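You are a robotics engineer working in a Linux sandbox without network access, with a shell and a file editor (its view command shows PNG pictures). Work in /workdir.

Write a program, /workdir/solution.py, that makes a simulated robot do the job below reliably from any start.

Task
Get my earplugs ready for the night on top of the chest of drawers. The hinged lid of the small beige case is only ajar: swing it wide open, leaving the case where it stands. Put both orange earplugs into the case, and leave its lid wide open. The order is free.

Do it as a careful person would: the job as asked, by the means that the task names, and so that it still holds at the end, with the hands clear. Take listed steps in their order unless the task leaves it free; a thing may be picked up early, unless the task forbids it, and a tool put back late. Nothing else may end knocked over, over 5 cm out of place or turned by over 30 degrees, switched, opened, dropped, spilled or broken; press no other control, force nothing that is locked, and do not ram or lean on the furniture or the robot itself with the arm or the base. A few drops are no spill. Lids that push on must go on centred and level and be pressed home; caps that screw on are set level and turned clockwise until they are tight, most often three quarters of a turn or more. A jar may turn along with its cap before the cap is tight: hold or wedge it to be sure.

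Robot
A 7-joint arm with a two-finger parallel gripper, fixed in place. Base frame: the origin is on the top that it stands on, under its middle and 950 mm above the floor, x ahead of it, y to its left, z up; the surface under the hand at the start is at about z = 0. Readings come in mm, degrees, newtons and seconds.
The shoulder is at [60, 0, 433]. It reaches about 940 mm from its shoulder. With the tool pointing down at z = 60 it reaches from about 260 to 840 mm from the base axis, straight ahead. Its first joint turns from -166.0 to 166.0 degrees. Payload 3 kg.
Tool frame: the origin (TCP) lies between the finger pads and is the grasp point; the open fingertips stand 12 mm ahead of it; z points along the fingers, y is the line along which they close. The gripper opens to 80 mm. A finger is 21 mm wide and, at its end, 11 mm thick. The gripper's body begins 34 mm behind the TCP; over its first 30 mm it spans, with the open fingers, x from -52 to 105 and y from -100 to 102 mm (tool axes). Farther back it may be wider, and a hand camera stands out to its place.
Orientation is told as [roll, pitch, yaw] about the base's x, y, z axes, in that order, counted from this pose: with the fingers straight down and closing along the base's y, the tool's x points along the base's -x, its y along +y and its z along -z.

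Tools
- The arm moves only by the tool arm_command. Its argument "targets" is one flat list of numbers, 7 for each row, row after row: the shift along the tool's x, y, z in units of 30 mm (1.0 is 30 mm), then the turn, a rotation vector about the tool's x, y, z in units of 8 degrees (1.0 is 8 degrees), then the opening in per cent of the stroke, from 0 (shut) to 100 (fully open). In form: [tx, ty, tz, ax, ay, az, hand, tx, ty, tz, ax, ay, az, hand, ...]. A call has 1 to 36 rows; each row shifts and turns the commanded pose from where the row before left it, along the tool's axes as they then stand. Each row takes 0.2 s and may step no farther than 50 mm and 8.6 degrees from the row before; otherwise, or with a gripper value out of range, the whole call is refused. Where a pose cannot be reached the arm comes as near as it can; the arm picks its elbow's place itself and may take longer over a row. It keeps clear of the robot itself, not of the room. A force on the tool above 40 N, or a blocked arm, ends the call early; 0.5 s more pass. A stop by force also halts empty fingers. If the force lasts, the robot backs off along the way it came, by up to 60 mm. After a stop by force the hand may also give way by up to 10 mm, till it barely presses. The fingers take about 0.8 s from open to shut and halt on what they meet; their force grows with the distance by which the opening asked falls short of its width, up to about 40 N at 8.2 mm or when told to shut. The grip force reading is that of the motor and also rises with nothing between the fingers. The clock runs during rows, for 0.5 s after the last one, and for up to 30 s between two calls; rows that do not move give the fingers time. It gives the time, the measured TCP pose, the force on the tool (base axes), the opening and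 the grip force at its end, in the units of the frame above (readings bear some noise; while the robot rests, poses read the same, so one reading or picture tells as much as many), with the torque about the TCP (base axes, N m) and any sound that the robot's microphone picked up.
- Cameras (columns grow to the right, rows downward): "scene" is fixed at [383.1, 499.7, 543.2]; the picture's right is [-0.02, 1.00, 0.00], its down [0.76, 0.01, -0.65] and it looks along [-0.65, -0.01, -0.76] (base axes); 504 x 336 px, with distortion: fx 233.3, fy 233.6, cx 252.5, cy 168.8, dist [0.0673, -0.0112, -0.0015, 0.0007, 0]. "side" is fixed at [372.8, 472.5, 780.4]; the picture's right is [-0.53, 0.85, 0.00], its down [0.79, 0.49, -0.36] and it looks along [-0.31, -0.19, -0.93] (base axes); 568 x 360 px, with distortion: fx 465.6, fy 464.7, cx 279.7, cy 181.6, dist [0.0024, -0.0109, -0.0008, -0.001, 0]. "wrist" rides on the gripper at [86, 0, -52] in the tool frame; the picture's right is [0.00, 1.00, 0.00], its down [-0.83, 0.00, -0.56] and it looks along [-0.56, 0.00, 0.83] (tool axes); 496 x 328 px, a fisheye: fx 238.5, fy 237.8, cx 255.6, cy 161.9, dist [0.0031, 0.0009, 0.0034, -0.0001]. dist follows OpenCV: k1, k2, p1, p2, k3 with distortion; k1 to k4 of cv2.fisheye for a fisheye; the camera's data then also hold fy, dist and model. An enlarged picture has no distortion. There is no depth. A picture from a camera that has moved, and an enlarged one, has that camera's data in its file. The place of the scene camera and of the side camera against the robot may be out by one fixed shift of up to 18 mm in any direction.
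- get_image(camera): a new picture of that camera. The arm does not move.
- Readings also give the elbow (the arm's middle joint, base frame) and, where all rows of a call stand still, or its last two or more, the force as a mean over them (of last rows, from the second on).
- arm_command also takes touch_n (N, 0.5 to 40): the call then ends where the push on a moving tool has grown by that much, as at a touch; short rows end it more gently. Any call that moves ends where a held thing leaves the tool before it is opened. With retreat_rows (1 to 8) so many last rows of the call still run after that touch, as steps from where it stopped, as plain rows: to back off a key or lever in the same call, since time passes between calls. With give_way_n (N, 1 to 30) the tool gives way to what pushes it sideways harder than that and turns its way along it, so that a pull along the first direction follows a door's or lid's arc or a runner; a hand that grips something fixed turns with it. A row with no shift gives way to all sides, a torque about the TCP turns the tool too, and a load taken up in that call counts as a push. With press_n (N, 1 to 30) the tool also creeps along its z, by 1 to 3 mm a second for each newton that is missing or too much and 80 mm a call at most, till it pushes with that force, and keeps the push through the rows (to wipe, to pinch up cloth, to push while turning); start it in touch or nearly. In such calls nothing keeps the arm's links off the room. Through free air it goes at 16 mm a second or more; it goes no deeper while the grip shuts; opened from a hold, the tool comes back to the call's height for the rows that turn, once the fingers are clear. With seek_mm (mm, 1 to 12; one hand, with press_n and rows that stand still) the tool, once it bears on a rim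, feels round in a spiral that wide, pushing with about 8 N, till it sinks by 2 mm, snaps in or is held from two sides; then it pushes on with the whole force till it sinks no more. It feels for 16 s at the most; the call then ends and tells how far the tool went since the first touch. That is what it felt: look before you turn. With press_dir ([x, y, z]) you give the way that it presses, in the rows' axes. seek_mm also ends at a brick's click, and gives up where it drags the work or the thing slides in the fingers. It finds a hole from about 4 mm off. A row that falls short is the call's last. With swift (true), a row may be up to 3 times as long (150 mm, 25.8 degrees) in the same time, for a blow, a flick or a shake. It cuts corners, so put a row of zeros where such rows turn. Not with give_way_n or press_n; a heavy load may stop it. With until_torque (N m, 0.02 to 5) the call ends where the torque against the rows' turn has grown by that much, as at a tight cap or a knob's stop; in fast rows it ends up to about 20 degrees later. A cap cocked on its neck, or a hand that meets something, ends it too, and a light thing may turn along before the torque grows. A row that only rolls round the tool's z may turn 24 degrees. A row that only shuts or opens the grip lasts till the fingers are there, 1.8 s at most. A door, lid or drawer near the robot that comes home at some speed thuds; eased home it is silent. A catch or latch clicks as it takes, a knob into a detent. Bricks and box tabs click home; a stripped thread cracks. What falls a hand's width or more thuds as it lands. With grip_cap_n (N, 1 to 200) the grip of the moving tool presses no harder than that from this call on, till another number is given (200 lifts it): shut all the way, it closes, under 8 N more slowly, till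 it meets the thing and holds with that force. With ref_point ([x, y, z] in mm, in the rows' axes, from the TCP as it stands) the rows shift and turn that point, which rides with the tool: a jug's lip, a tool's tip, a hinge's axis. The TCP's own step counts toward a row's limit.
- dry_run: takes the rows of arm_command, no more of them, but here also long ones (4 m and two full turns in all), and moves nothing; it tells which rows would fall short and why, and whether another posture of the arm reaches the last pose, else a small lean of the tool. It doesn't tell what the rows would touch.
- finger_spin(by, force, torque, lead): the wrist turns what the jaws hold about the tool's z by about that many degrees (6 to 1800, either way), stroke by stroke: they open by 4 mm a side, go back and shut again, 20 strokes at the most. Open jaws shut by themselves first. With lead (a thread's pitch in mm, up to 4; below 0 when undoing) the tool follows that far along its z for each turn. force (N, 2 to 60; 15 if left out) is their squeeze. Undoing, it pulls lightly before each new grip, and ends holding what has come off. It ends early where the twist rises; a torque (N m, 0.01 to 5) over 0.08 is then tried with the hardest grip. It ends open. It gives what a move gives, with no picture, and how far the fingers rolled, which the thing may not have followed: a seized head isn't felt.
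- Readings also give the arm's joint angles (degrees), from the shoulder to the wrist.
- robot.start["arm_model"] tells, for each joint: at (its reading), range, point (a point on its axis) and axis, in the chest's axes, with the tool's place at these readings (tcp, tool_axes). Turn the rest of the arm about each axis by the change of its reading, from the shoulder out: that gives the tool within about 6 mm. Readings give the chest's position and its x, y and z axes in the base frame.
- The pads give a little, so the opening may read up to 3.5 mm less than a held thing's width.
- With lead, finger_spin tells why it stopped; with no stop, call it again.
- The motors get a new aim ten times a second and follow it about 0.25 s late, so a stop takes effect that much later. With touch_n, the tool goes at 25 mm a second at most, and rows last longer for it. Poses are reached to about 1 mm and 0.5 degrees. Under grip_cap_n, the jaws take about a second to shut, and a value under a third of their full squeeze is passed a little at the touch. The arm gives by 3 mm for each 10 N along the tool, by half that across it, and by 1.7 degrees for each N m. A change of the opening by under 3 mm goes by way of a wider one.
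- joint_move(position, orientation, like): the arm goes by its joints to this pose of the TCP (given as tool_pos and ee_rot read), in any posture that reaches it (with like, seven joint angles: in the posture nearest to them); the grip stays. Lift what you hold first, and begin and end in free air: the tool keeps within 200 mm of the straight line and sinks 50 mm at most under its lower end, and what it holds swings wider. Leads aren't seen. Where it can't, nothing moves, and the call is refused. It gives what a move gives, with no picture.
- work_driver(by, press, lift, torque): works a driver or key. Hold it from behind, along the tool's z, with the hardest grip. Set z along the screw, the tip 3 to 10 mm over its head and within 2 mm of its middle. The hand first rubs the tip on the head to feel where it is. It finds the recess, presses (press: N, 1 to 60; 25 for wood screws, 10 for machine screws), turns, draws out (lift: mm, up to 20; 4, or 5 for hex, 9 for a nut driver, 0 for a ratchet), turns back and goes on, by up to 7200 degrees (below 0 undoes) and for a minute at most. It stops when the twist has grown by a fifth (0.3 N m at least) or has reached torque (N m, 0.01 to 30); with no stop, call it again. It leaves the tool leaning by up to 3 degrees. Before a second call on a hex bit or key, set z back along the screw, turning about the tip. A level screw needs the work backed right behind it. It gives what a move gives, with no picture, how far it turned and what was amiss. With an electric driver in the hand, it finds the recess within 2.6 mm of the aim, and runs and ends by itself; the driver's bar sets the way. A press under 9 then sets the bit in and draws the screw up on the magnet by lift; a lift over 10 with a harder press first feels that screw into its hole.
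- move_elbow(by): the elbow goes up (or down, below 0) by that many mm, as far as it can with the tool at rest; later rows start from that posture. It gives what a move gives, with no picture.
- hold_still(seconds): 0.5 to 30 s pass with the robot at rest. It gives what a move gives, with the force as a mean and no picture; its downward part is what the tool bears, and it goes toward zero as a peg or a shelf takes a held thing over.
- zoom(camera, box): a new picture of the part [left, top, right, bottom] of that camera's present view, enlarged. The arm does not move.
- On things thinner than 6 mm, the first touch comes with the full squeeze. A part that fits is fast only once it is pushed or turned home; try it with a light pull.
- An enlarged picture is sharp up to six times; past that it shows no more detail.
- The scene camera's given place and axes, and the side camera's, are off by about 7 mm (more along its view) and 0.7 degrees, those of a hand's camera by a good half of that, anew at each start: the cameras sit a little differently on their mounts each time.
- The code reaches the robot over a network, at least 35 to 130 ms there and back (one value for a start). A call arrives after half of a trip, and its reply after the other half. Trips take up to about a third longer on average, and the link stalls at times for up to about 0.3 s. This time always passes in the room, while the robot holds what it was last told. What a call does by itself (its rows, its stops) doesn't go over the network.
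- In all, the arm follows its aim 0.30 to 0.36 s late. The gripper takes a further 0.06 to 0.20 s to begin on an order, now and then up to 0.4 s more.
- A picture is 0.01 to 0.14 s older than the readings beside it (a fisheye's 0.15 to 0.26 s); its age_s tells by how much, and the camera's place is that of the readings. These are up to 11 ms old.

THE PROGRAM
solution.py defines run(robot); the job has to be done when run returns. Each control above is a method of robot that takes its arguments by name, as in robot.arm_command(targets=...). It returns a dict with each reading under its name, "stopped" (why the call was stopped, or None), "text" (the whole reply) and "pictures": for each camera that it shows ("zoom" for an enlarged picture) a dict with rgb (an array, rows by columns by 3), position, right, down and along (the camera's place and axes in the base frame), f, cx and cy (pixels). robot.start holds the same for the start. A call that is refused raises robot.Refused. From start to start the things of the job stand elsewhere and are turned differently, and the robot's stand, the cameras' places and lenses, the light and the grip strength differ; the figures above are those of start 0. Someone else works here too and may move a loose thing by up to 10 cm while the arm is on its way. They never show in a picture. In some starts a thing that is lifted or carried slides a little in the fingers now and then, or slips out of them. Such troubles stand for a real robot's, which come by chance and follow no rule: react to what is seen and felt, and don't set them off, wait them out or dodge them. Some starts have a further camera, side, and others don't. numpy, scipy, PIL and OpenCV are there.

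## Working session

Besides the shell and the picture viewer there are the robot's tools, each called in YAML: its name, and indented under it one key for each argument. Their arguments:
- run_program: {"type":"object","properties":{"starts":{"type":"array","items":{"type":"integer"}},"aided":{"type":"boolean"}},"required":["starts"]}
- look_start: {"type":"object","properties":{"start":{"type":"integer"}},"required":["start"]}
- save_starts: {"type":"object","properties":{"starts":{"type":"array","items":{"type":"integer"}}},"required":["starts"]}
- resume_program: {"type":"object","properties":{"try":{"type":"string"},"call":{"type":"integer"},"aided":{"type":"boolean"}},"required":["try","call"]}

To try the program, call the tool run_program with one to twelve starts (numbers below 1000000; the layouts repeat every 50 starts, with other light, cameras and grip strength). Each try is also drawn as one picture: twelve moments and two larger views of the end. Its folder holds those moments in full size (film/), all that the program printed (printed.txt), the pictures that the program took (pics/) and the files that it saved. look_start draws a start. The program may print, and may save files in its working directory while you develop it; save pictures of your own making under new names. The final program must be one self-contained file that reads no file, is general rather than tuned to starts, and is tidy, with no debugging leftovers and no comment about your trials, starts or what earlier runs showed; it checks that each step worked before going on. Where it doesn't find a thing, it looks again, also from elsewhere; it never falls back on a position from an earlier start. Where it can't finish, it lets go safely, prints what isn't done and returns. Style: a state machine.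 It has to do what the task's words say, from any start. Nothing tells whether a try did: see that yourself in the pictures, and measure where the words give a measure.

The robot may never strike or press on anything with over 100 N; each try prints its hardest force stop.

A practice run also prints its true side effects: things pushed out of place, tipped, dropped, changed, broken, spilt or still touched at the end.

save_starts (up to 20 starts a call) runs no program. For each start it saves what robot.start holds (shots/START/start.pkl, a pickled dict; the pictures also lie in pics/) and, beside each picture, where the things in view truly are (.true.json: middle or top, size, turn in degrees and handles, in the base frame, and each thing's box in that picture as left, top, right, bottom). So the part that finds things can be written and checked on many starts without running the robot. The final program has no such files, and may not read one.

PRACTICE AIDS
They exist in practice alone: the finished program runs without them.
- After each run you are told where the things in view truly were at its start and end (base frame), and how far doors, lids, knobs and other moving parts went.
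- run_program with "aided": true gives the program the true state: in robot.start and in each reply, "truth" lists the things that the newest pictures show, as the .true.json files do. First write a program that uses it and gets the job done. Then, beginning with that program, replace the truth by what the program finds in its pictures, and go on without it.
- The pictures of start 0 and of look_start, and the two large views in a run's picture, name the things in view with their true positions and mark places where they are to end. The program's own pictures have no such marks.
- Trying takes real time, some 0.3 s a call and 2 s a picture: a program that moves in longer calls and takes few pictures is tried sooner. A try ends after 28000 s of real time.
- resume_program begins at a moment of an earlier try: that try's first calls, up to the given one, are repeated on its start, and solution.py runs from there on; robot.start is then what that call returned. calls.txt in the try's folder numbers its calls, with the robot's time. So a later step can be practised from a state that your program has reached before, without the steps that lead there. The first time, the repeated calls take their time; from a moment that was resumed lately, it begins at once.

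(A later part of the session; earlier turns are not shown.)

run_program:
  starts: [13000,14001,15002,16003,17004,18005,19019,20023,21026,22033,23042,24046]

```text
start 13000: the program ran to its end; ended at 274 s after 123 calls; force stops 0; side effects: none; picture: runs/045_start13000/film.png
truly, at the start (base frame, mm): earplug case lid middle [185.0, 397.0, 28.0], turned to 29.6 degrees (shut 0.0, open 115.0); orange earplug middle [198.0, 481.0, 4.0], turned 135.0 degrees; beige earplug case middle [187.0, 393.0, 8.0], turned 19.0 degrees; orange earplug middle [311.0, 453.0, 4.0], turned 135.0 degrees; black usb charger middle [474.0, 389.0, 13.0], turned -135.0 degrees; top chest drawer middle [180.0, 244.0, -140.0], slid to 0.0 (shut 0.0, open 343.0); face cloth middle [2.0, 113.0, 3.0]
truly, at the end (base frame, mm): earplug case lid middle [173.0, 426.0, 33.0], turned to 114.9 degrees (shut 0.0, open 115.0); orange earplug middle [172.0, 387.0, 9.0], turned 44.0 degrees; beige earplug case middle [184.0, 395.0, 8.0], turned 19.0 degrees; orange earplug middle [186.0, 397.0, 9.0], turned 72.0 degrees; black usb charger middle [474.0, 389.0, 13.0], turned -135.0 degrees
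truly, parts that move: earplug case lid turns from 0 (shut) to 115 (open) degrees: 29.6 at the start, 29.3 to 114.9 on the way, 114.9 at the end; top chest drawer slides from 0 (shut) to 343 (open) mm: 0 at the start, 0 to 0 on the way, 0 at the end; second chest drawer slides from 0 (shut) to 343 (open) mm: 0 at the start, 0 to 0 on the way, 0 at the end
Done: both earplugs lie in the case and its lid is wide open.

start 14001: the program ran to its end; ended at 252 s after 114 calls; force stops 0; side effects: none; picture: runs/045_start14001/film.png
truly, at the start (base frame, mm): earplug case lid middle [144.0, 369.0, 28.0], turned to 29.6 degrees (shut 0.0, open 115.0); orange earplug middle [163.0, 445.0, 4.0], turned 135.0 degrees; beige earplug case middle [141.0, 372.0, 8.0], turned -142.0 degrees; orange earplug middle [276.0, 417.0, 4.0], turned 135.0 degrees; black usb charger middle [438.0, 354.0, 13.0], turned -135.0 degrees
truly, at the end (base frame, mm): earplug case lid middle [162.0, 345.0, 33.0], turned to 114.7 degrees (shut 0.0, open 115.0); orange earplug middle [140.0, 379.0, 9.0], turned 114.0 degrees; beige earplug case middle [142.0, 371.0, 8.0], turned -142.0 degrees; orange earplug middle [137.0, 361.0, 9.0], turned 174.0 degrees; black usb charger middle [438.0, 354.0, 13.0], turned -135.0 degrees
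truly, parts that move: earplug case lid turns from 0 (shut) to 115 (open) degrees: 29.6 at the start, 29.3 to 115 on the way, 114.7 at the end; top chest drawer slides from 0 (shut) to 343 (open) mm: 0 at the start, 0 to 0 on the way, 0 at the end; second chest drawer slides from 0 (shut) to 343 (open) mm: 0 at the start, 0 to 0 on the way, 0 at the end
Done: both earplugs lie in the case and its lid is wide open.

start 15002: the program ran to its end; ended at 271 s after 118 calls; force stops 0; side effects: none; picture: runs/045_start15002/film.png
truly, at the start (base frame, mm): earplug case lid middle [383.0, -473.0, 178.0], turned to 29.6 degrees (shut 0.0, open 115.0); orange earplug middle [226.0, -368.0, 154.0], turned -135.0 degrees; beige earplug case middle [384.0, -477.0, 158.0], turned 17.0 degrees; orange earplug middle [255.0, -255.0, 154.0], turned -135.0 degrees; black usb charger middle [318.0, -92.0, 163.0], turned -45.0 degrees
truly, at the end (base frame, mm): earplug case lid middle [373.0, -446.0, 183.0], turned to 114.7 degrees (shut 0.0, open 115.0); orange earplug middle [388.0, -486.0, 159.0], turned 121.0 degrees; beige earplug case middle [382.0, -477.0, 158.0], turned 16.0 degrees; orange earplug middle [379.0, -469.0, 159.0], turned 119.0 degrees; black usb charger middle [318.0, -92.0, 163.0], turned -45.0 degrees
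truly, parts that move: earplug case lid turns from 0 (shut) to 115 (open) degrees: 29.6 at the start, 29.2 to 114.7 on the way, 114.7 at the end; top chest drawer slides from 0 (shut) to 343 (open) mm: 0 at the start, 0 to 0 on the way, 0 at the end; second chest drawer slides from 0 (shut) to 343 (open) mm: 0 at the start, 0 to 0 on the way, 0 at the end
Done: both earplugs lie in the case and its lid is wide open.

start 16003: the program ran to its end; ended at 356 s after 161 calls; force stops 0; side effects: none; picture: runs/045_start16003/film.png
truly, at the start (base frame, mm): earplug case lid middle [282.0, 266.0, 28.0], turned to 29.6 degrees (shut 0.0, open 115.0); orange earplug middle [430.0, 150.0, 4.0], turned 90.0 degrees; beige earplug case middle [286.0, 265.0, 8.0], turned 78.0 degrees; orange earplug middle [490.0, 50.0, 4.0], turned 90.0 degrees; black usb charger middle [560.0, -110.0, 13.0], turned -180.0 degrees
truly, at the end (base frame, mm): earplug case lid middle [245.0, 271.0, 34.0], turned to 109.5 degrees (shut 0.0, open 115.0); orange earplug middle [285.0, 265.0, 9.0], turned 0.0 degrees; beige earplug case middle [274.0, 261.0, 8.0], turned 71.0 degrees; orange earplug middle [274.0, 260.0, 9.0], turned 4.0 degrees; black usb charger middle [560.0, -110.0, 13.0], turned -180.0 degrees
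truly, parts that move: earplug case lid turns from 0 (shut) to 115 (open) degrees: 29.6 at the start, 29.6 to 109.5 on the way, 109.5 at the end; top chest drawer slides from 0 (shut) to 343 (open) mm: 0 at the start, 0 to 0 on the way, 0 at the end; second chest drawer slides from 0 (shut) to 343 (open) mm: 0 at the start, 0 to 0 on the way, 0 at the end
Done: both earplugs lie in the case and its lid is wide open.

start 17004: the program ran to its end; ended at 256 s after 122 calls; force stops 0; side effects: none; picture: runs/045_start17004/film.png
truly, at the start (base frame, mm): earplug case lid middle [252.0, 503.0, 28.0], turned to 29.6 degrees (shut 0.0, open 115.0); orange earplug middle [198.0, 481.0, 4.0], turned 135.0 degrees; beige earplug case middle [252.0, 507.0, 8.0], turned 172.0 degrees; orange earplug middle [311.0, 453.0, 4.0], turned 135.0 degrees; black usb charger middle [474.0, 389.0, 13.0], turned -135.0 degrees
truly, at the end (base frame, mm): earplug case lid middle [251.0, 472.0, 33.0], turned to 115.0 degrees (shut 0.0, open 115.0); orange earplug middle [272.0, 501.0, 9.0], turned -16.0 degrees; beige earplug case middle [256.0, 505.0, 8.0], turned 172.0 degrees; orange earplug middle [248.0, 509.0, 9.0], turned -134.0 degrees; black usb charger middle [474.0, 389.0, 13.0], turned -135.0 degrees
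truly, parts that move: earplug case lid turns from 0 (shut) to 115 (open) degrees: 29.6 at the start, 29.2 to 115 on the way, 115 at the end; top chest drawer slides from 0 (shut) to 343 (open) mm: 0 at the start, 0 to 0 on the way, 0 at the end; second chest drawer slides from 0 (shut) to 343 (open) mm: 0 at the start, 0 to 0 on the way, 0 at the end
Done: both earplugs lie in the case and its lid is wide open.

start 18005: the program ran to its end; ended at 332 s after 133 calls; force stops 0; side effects: none; picture: runs/045_start18005/film.png
truly, at the start (base frame, mm): earplug case lid middle [257.0, -177.0, 178.0], turned to 29.6 degrees (shut 0.0, open 115.0); orange earplug middle [226.0, -368.0, 154.0], turned -135.0 degrees; beige earplug case middle [260.0, -175.0, 158.0], turned 132.0 degrees; orange earplug middle [255.0, -255.0, 154.0], turned -135.0 degrees; black usb charger middle [318.0, -92.0, 163.0], turned -45.0 degrees
truly, at the end (base frame, mm): earplug case lid middle [233.0, -200.0, 183.0], turned to 114.9 degrees (shut 0.0, open 115.0); orange earplug middle [249.0, -177.0, 159.0], turned -138.0 degrees; beige earplug case middle [257.0, -178.0, 158.0], turned 133.0 degrees; orange earplug middle [261.0, -173.0, 159.0], turned -142.0 degrees; black usb charger middle [318.0, -92.0, 163.0], turned -45.0 degrees
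truly, parts that move: earplug case lid turns from 0 (shut) to 115 (open) degrees: 29.6 at the start, 29.6 to 115 on the way, 114.9 at the end; top chest drawer slides from 0 (shut) to 343 (open) mm: 0 at the start, 0 to 0 on the way, 0 at the end; second chest drawer slides from 0 (shut) to 343 (open) mm: 0 at the start, 0 to 0 on the way, 0 at the end
Done: both earplugs lie in the case and its lid is wide open.

start 19019: the program ran to its end; ended at 398 s after 174 calls; force stops 0; side effects: none; picture: runs/045_start19019/film.png
truly, at the start (base frame, mm): earplug case lid middle [101.0, 511.0, 28.0], turned to 29.6 degrees (shut 0.0, open 115.0); orange earplug middle [163.0, 445.0, 4.0], turned 135.0 degrees; beige earplug case middle [97.0, 513.0, 8.0], turned -114.0 degrees; orange earplug middle [276.0, 417.0, 4.0], turned 135.0 degrees; face cloth middle [-34.0, 78.0, 3.0]
truly, at the end (base frame, mm): earplug case lid middle [128.0, 500.0, 33.0], turned to 114.5 degrees (shut 0.0, open 115.0); orange earplug middle [93.0, 524.0, 9.0], turned -81.0 degrees; beige earplug case middle [98.0, 514.0, 8.0], turned -114.0 degrees; orange earplug middle [99.0, 513.0, 9.0], turned -29.0 degrees; black usb charger middle [438.0, 354.0, 13.0], turned -135.0 degrees
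truly, parts that move: earplug case lid turns from 0 (shut) to 115 (open) degrees: 29.6 at the start, 29.5 to 114.5 on the way, 114.5 at the end; top chest drawer slides from 0 (shut) to 343 (open) mm: 0 at the start, 0 to 0 on the way, 0 at the end
Done: both earplugs lie in the case and its lid is wide open.

start 20023: the program ran to its end; ended at 384 s after 152 calls; force stops 0; side effects: none; picture: runs/045_start20023/film.png
truly, at the start (base frame, mm): earplug case lid middle [481.0, -64.0, 28.0], turned to 29.6 degrees (shut 0.0, open 115.0); orange earplug middle [481.0, -198.0, 4.0], turned 45.0 degrees; beige earplug case middle [477.0, -64.0, 8.0], turned -91.0 degrees; orange earplug middle [452.0, -311.0, 4.0], turned 45.0 degrees; black usb charger middle [389.0, -474.0, 13.0], turned 135.0 degrees
truly, at the end (base frame, mm): earplug case lid middle [513.0, -63.0, 33.0], turned to 113.7 degrees (shut 0.0, open 115.0); orange earplug middle [483.0, -57.0, 9.0], turned -41.0 degrees; beige earplug case middle [480.0, -64.0, 8.0], turned -90.0 degrees; orange earplug middle [480.0, -72.0, 9.0], turned -45.0 degrees; black usb charger middle [389.0, -474.0, 13.0], turned 135.0 degrees
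truly, parts that move: earplug case lid turns from 0 (shut) to 115 (open) degrees: 29.6 at the start, 29.6 to 113.7 on the way, 113.7 at the end
Done: both earplugs lie in the case and its lid is wide open.

start 21026: the program ran to its end; ended at 323 s after 145 calls; force stops 0; side effects: none; picture: runs/045_start21026/film.png
truly, at the start (base frame, mm): earplug case lid middle [124.0, 352.0, 28.0], turned to 29.6 degrees (shut 0.0, open 115.0); orange earplug middle [198.0, 481.0, 4.0], turned 135.0 degrees; beige earplug case middle [125.0, 349.0, 8.0], turned 23.0 degrees; orange earplug middle [311.0, 453.0, 4.0], turned 135.0 degrees; black usb charger middle [474.0, 389.0, 13.0], turned -135.0 degrees
truly, at the end (base frame, mm): earplug case lid middle [110.0, 378.0, 33.0], turned to 114.0 degrees (shut 0.0, open 115.0); orange earplug middle [127.0, 351.0, 9.0], turned 59.0 degrees; beige earplug case middle [123.0, 348.0, 8.0], turned 24.0 degrees; orange earplug middle [121.0, 344.0, 9.0], turned 57.0 degrees; black usb charger middle [474.0, 389.0, 13.0], turned -135.0 degrees
truly, parts that move: earplug case lid turns from 0 (shut) to 115 (open) degrees: 29.6 at the start, 29.4 to 114 on the way, 114 at the end; top chest drawer slides from 0 (shut) to 343 (open) mm: 0 at the start, 0 to 0 on the way, 0 at the end; second chest drawer slides from 0 (shut) to 343 (open) mm: 0 at the start, 0 to 0 on the way, 0 at the end
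Done: both earplugs lie in the case and its lid is wide open.

start 22033: the program ran to its end; ended at 222 s after 99 calls; force stops 0; side effects: none; picture: runs/045_start22033/film.png
truly, at the start (base frame, mm): earplug case lid middle [622.0, 178.0, 178.0], turned to 29.6 degrees (shut 0.0, open 115.0); orange earplug middle [420.0, -100.0, 154.0], turned -90.0 degrees; beige earplug case middle [618.0, 176.0, 158.0], turned -66.0 degrees; orange earplug middle [360.0, 0.0, 154.0], turned -90.0 degrees; black usb charger middle [290.0, 160.0, 163.0], turned 0.0 degrees
truly, at the end (base frame, mm): earplug case lid middle [649.0, 192.0, 183.0], turned to 113.9 degrees (shut 0.0, open 115.0); orange earplug middle [611.0, 172.0, 159.0], turned -162.0 degrees; beige earplug case middle [619.0, 179.0, 158.0], turned -67.0 degrees; orange earplug middle [625.0, 173.0, 159.0], turned -161.0 degrees; black usb charger middle [290.0, 160.0, 163.0], turned 0.0 degrees; face cloth middle [819.0, 21.0, 153.0]
truly, parts that move: earplug case lid turns from 0 (shut) to 115 (open) degrees: 29.6 at the start, 28.4 to 113.9 on the way, 113.9 at the end; top chest drawer slides from 0 (shut) to 343 (open) mm: 0 at the start, 0 to 0 on the way, 0 at the end; second chest drawer slides from 0 (shut) to 343 (open) mm: 0 at the start, 0 to 0 on the way, 0 at the end
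Done: both earplugs lie in the case and its lid is wide open.

start 23042: the program ran to its end; ended at 345 s after 142 calls; force stops 0; side effects: none; picture: runs/045_start23042/film.png
truly, at the start (base frame, mm): earplug case lid middle [46.0, 349.0, 28.0], turned to 29.6 degrees (shut 0.0, open 115.0); orange earplug middle [233.0, 445.0, 4.0], turned 135.0 degrees; beige earplug case middle [50.0, 351.0, 8.0], turned 113.0 degrees; orange earplug middle [346.0, 417.0, 4.0], turned 135.0 degrees; black usb charger middle [509.0, 354.0, 13.0], turned -135.0 degrees
truly, at the end (base frame, mm): earplug case lid middle [16.0, 336.0, 33.0], turned to 114.4 degrees (shut 0.0, open 115.0); orange earplug middle [53.0, 335.0, 9.0], turned 124.0 degrees; beige earplug case middle [47.0, 349.0, 8.0], turned 113.0 degrees; orange earplug middle [52.0, 350.0, 9.0], turned 64.0 degrees; black usb charger middle [509.0, 354.0, 13.0], turned -135.0 degrees
truly, parts that move: earplug case lid turns from 0 (shut) to 115 (open) degrees: 29.6 at the start, 29.6 to 114.4 on the way, 114.4 at the end
Done: both earplugs lie in the case and its lid is wide open.

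start 24046: the program ran to its end; ended at 285 s after 127 calls; force stops 0; side effects: none; picture: runs/045_start24046/film.png
truly, at the start (base frame, mm): earplug case lid middle [251.0, 443.0, 28.0], turned to 29.6 degrees (shut 0.0, open 115.0); orange earplug middle [198.0, 481.0, 4.0], turned 135.0 degrees; beige earplug case middle [249.0, 440.0, 8.0], turned -33.0 degrees; orange earplug middle [311.0, 453.0, 4.0], turned 135.0 degrees; face cloth middle [2.0, 113.0, 3.0]
truly, at the end (base frame, mm): earplug case lid middle [267.0, 470.0, 33.0], turned to 113.3 degrees (shut 0.0, open 115.0); orange earplug middle [246.0, 432.0, 9.0], turned 57.0 degrees; beige earplug case middle [249.0, 442.0, 8.0], turned -33.0 degrees; orange earplug middle [257.0, 449.0, 9.0], turned -120.0 degrees; black usb charger middle [474.0, 389.0, 13.0], turned -135.0 degrees
truly, parts that move: earplug case lid turns from 0 (shut) to 115 (open) degrees: 29.6 at the start, 29.2 to 113.3 on the way, 113.3 at the end; top chest drawer slides from 0 (shut) to 343 (open) mm: 0 at the start, 0 to 0 on the way, 0 at the end
Done: both earplugs lie in the case and its lid is wide open.
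```

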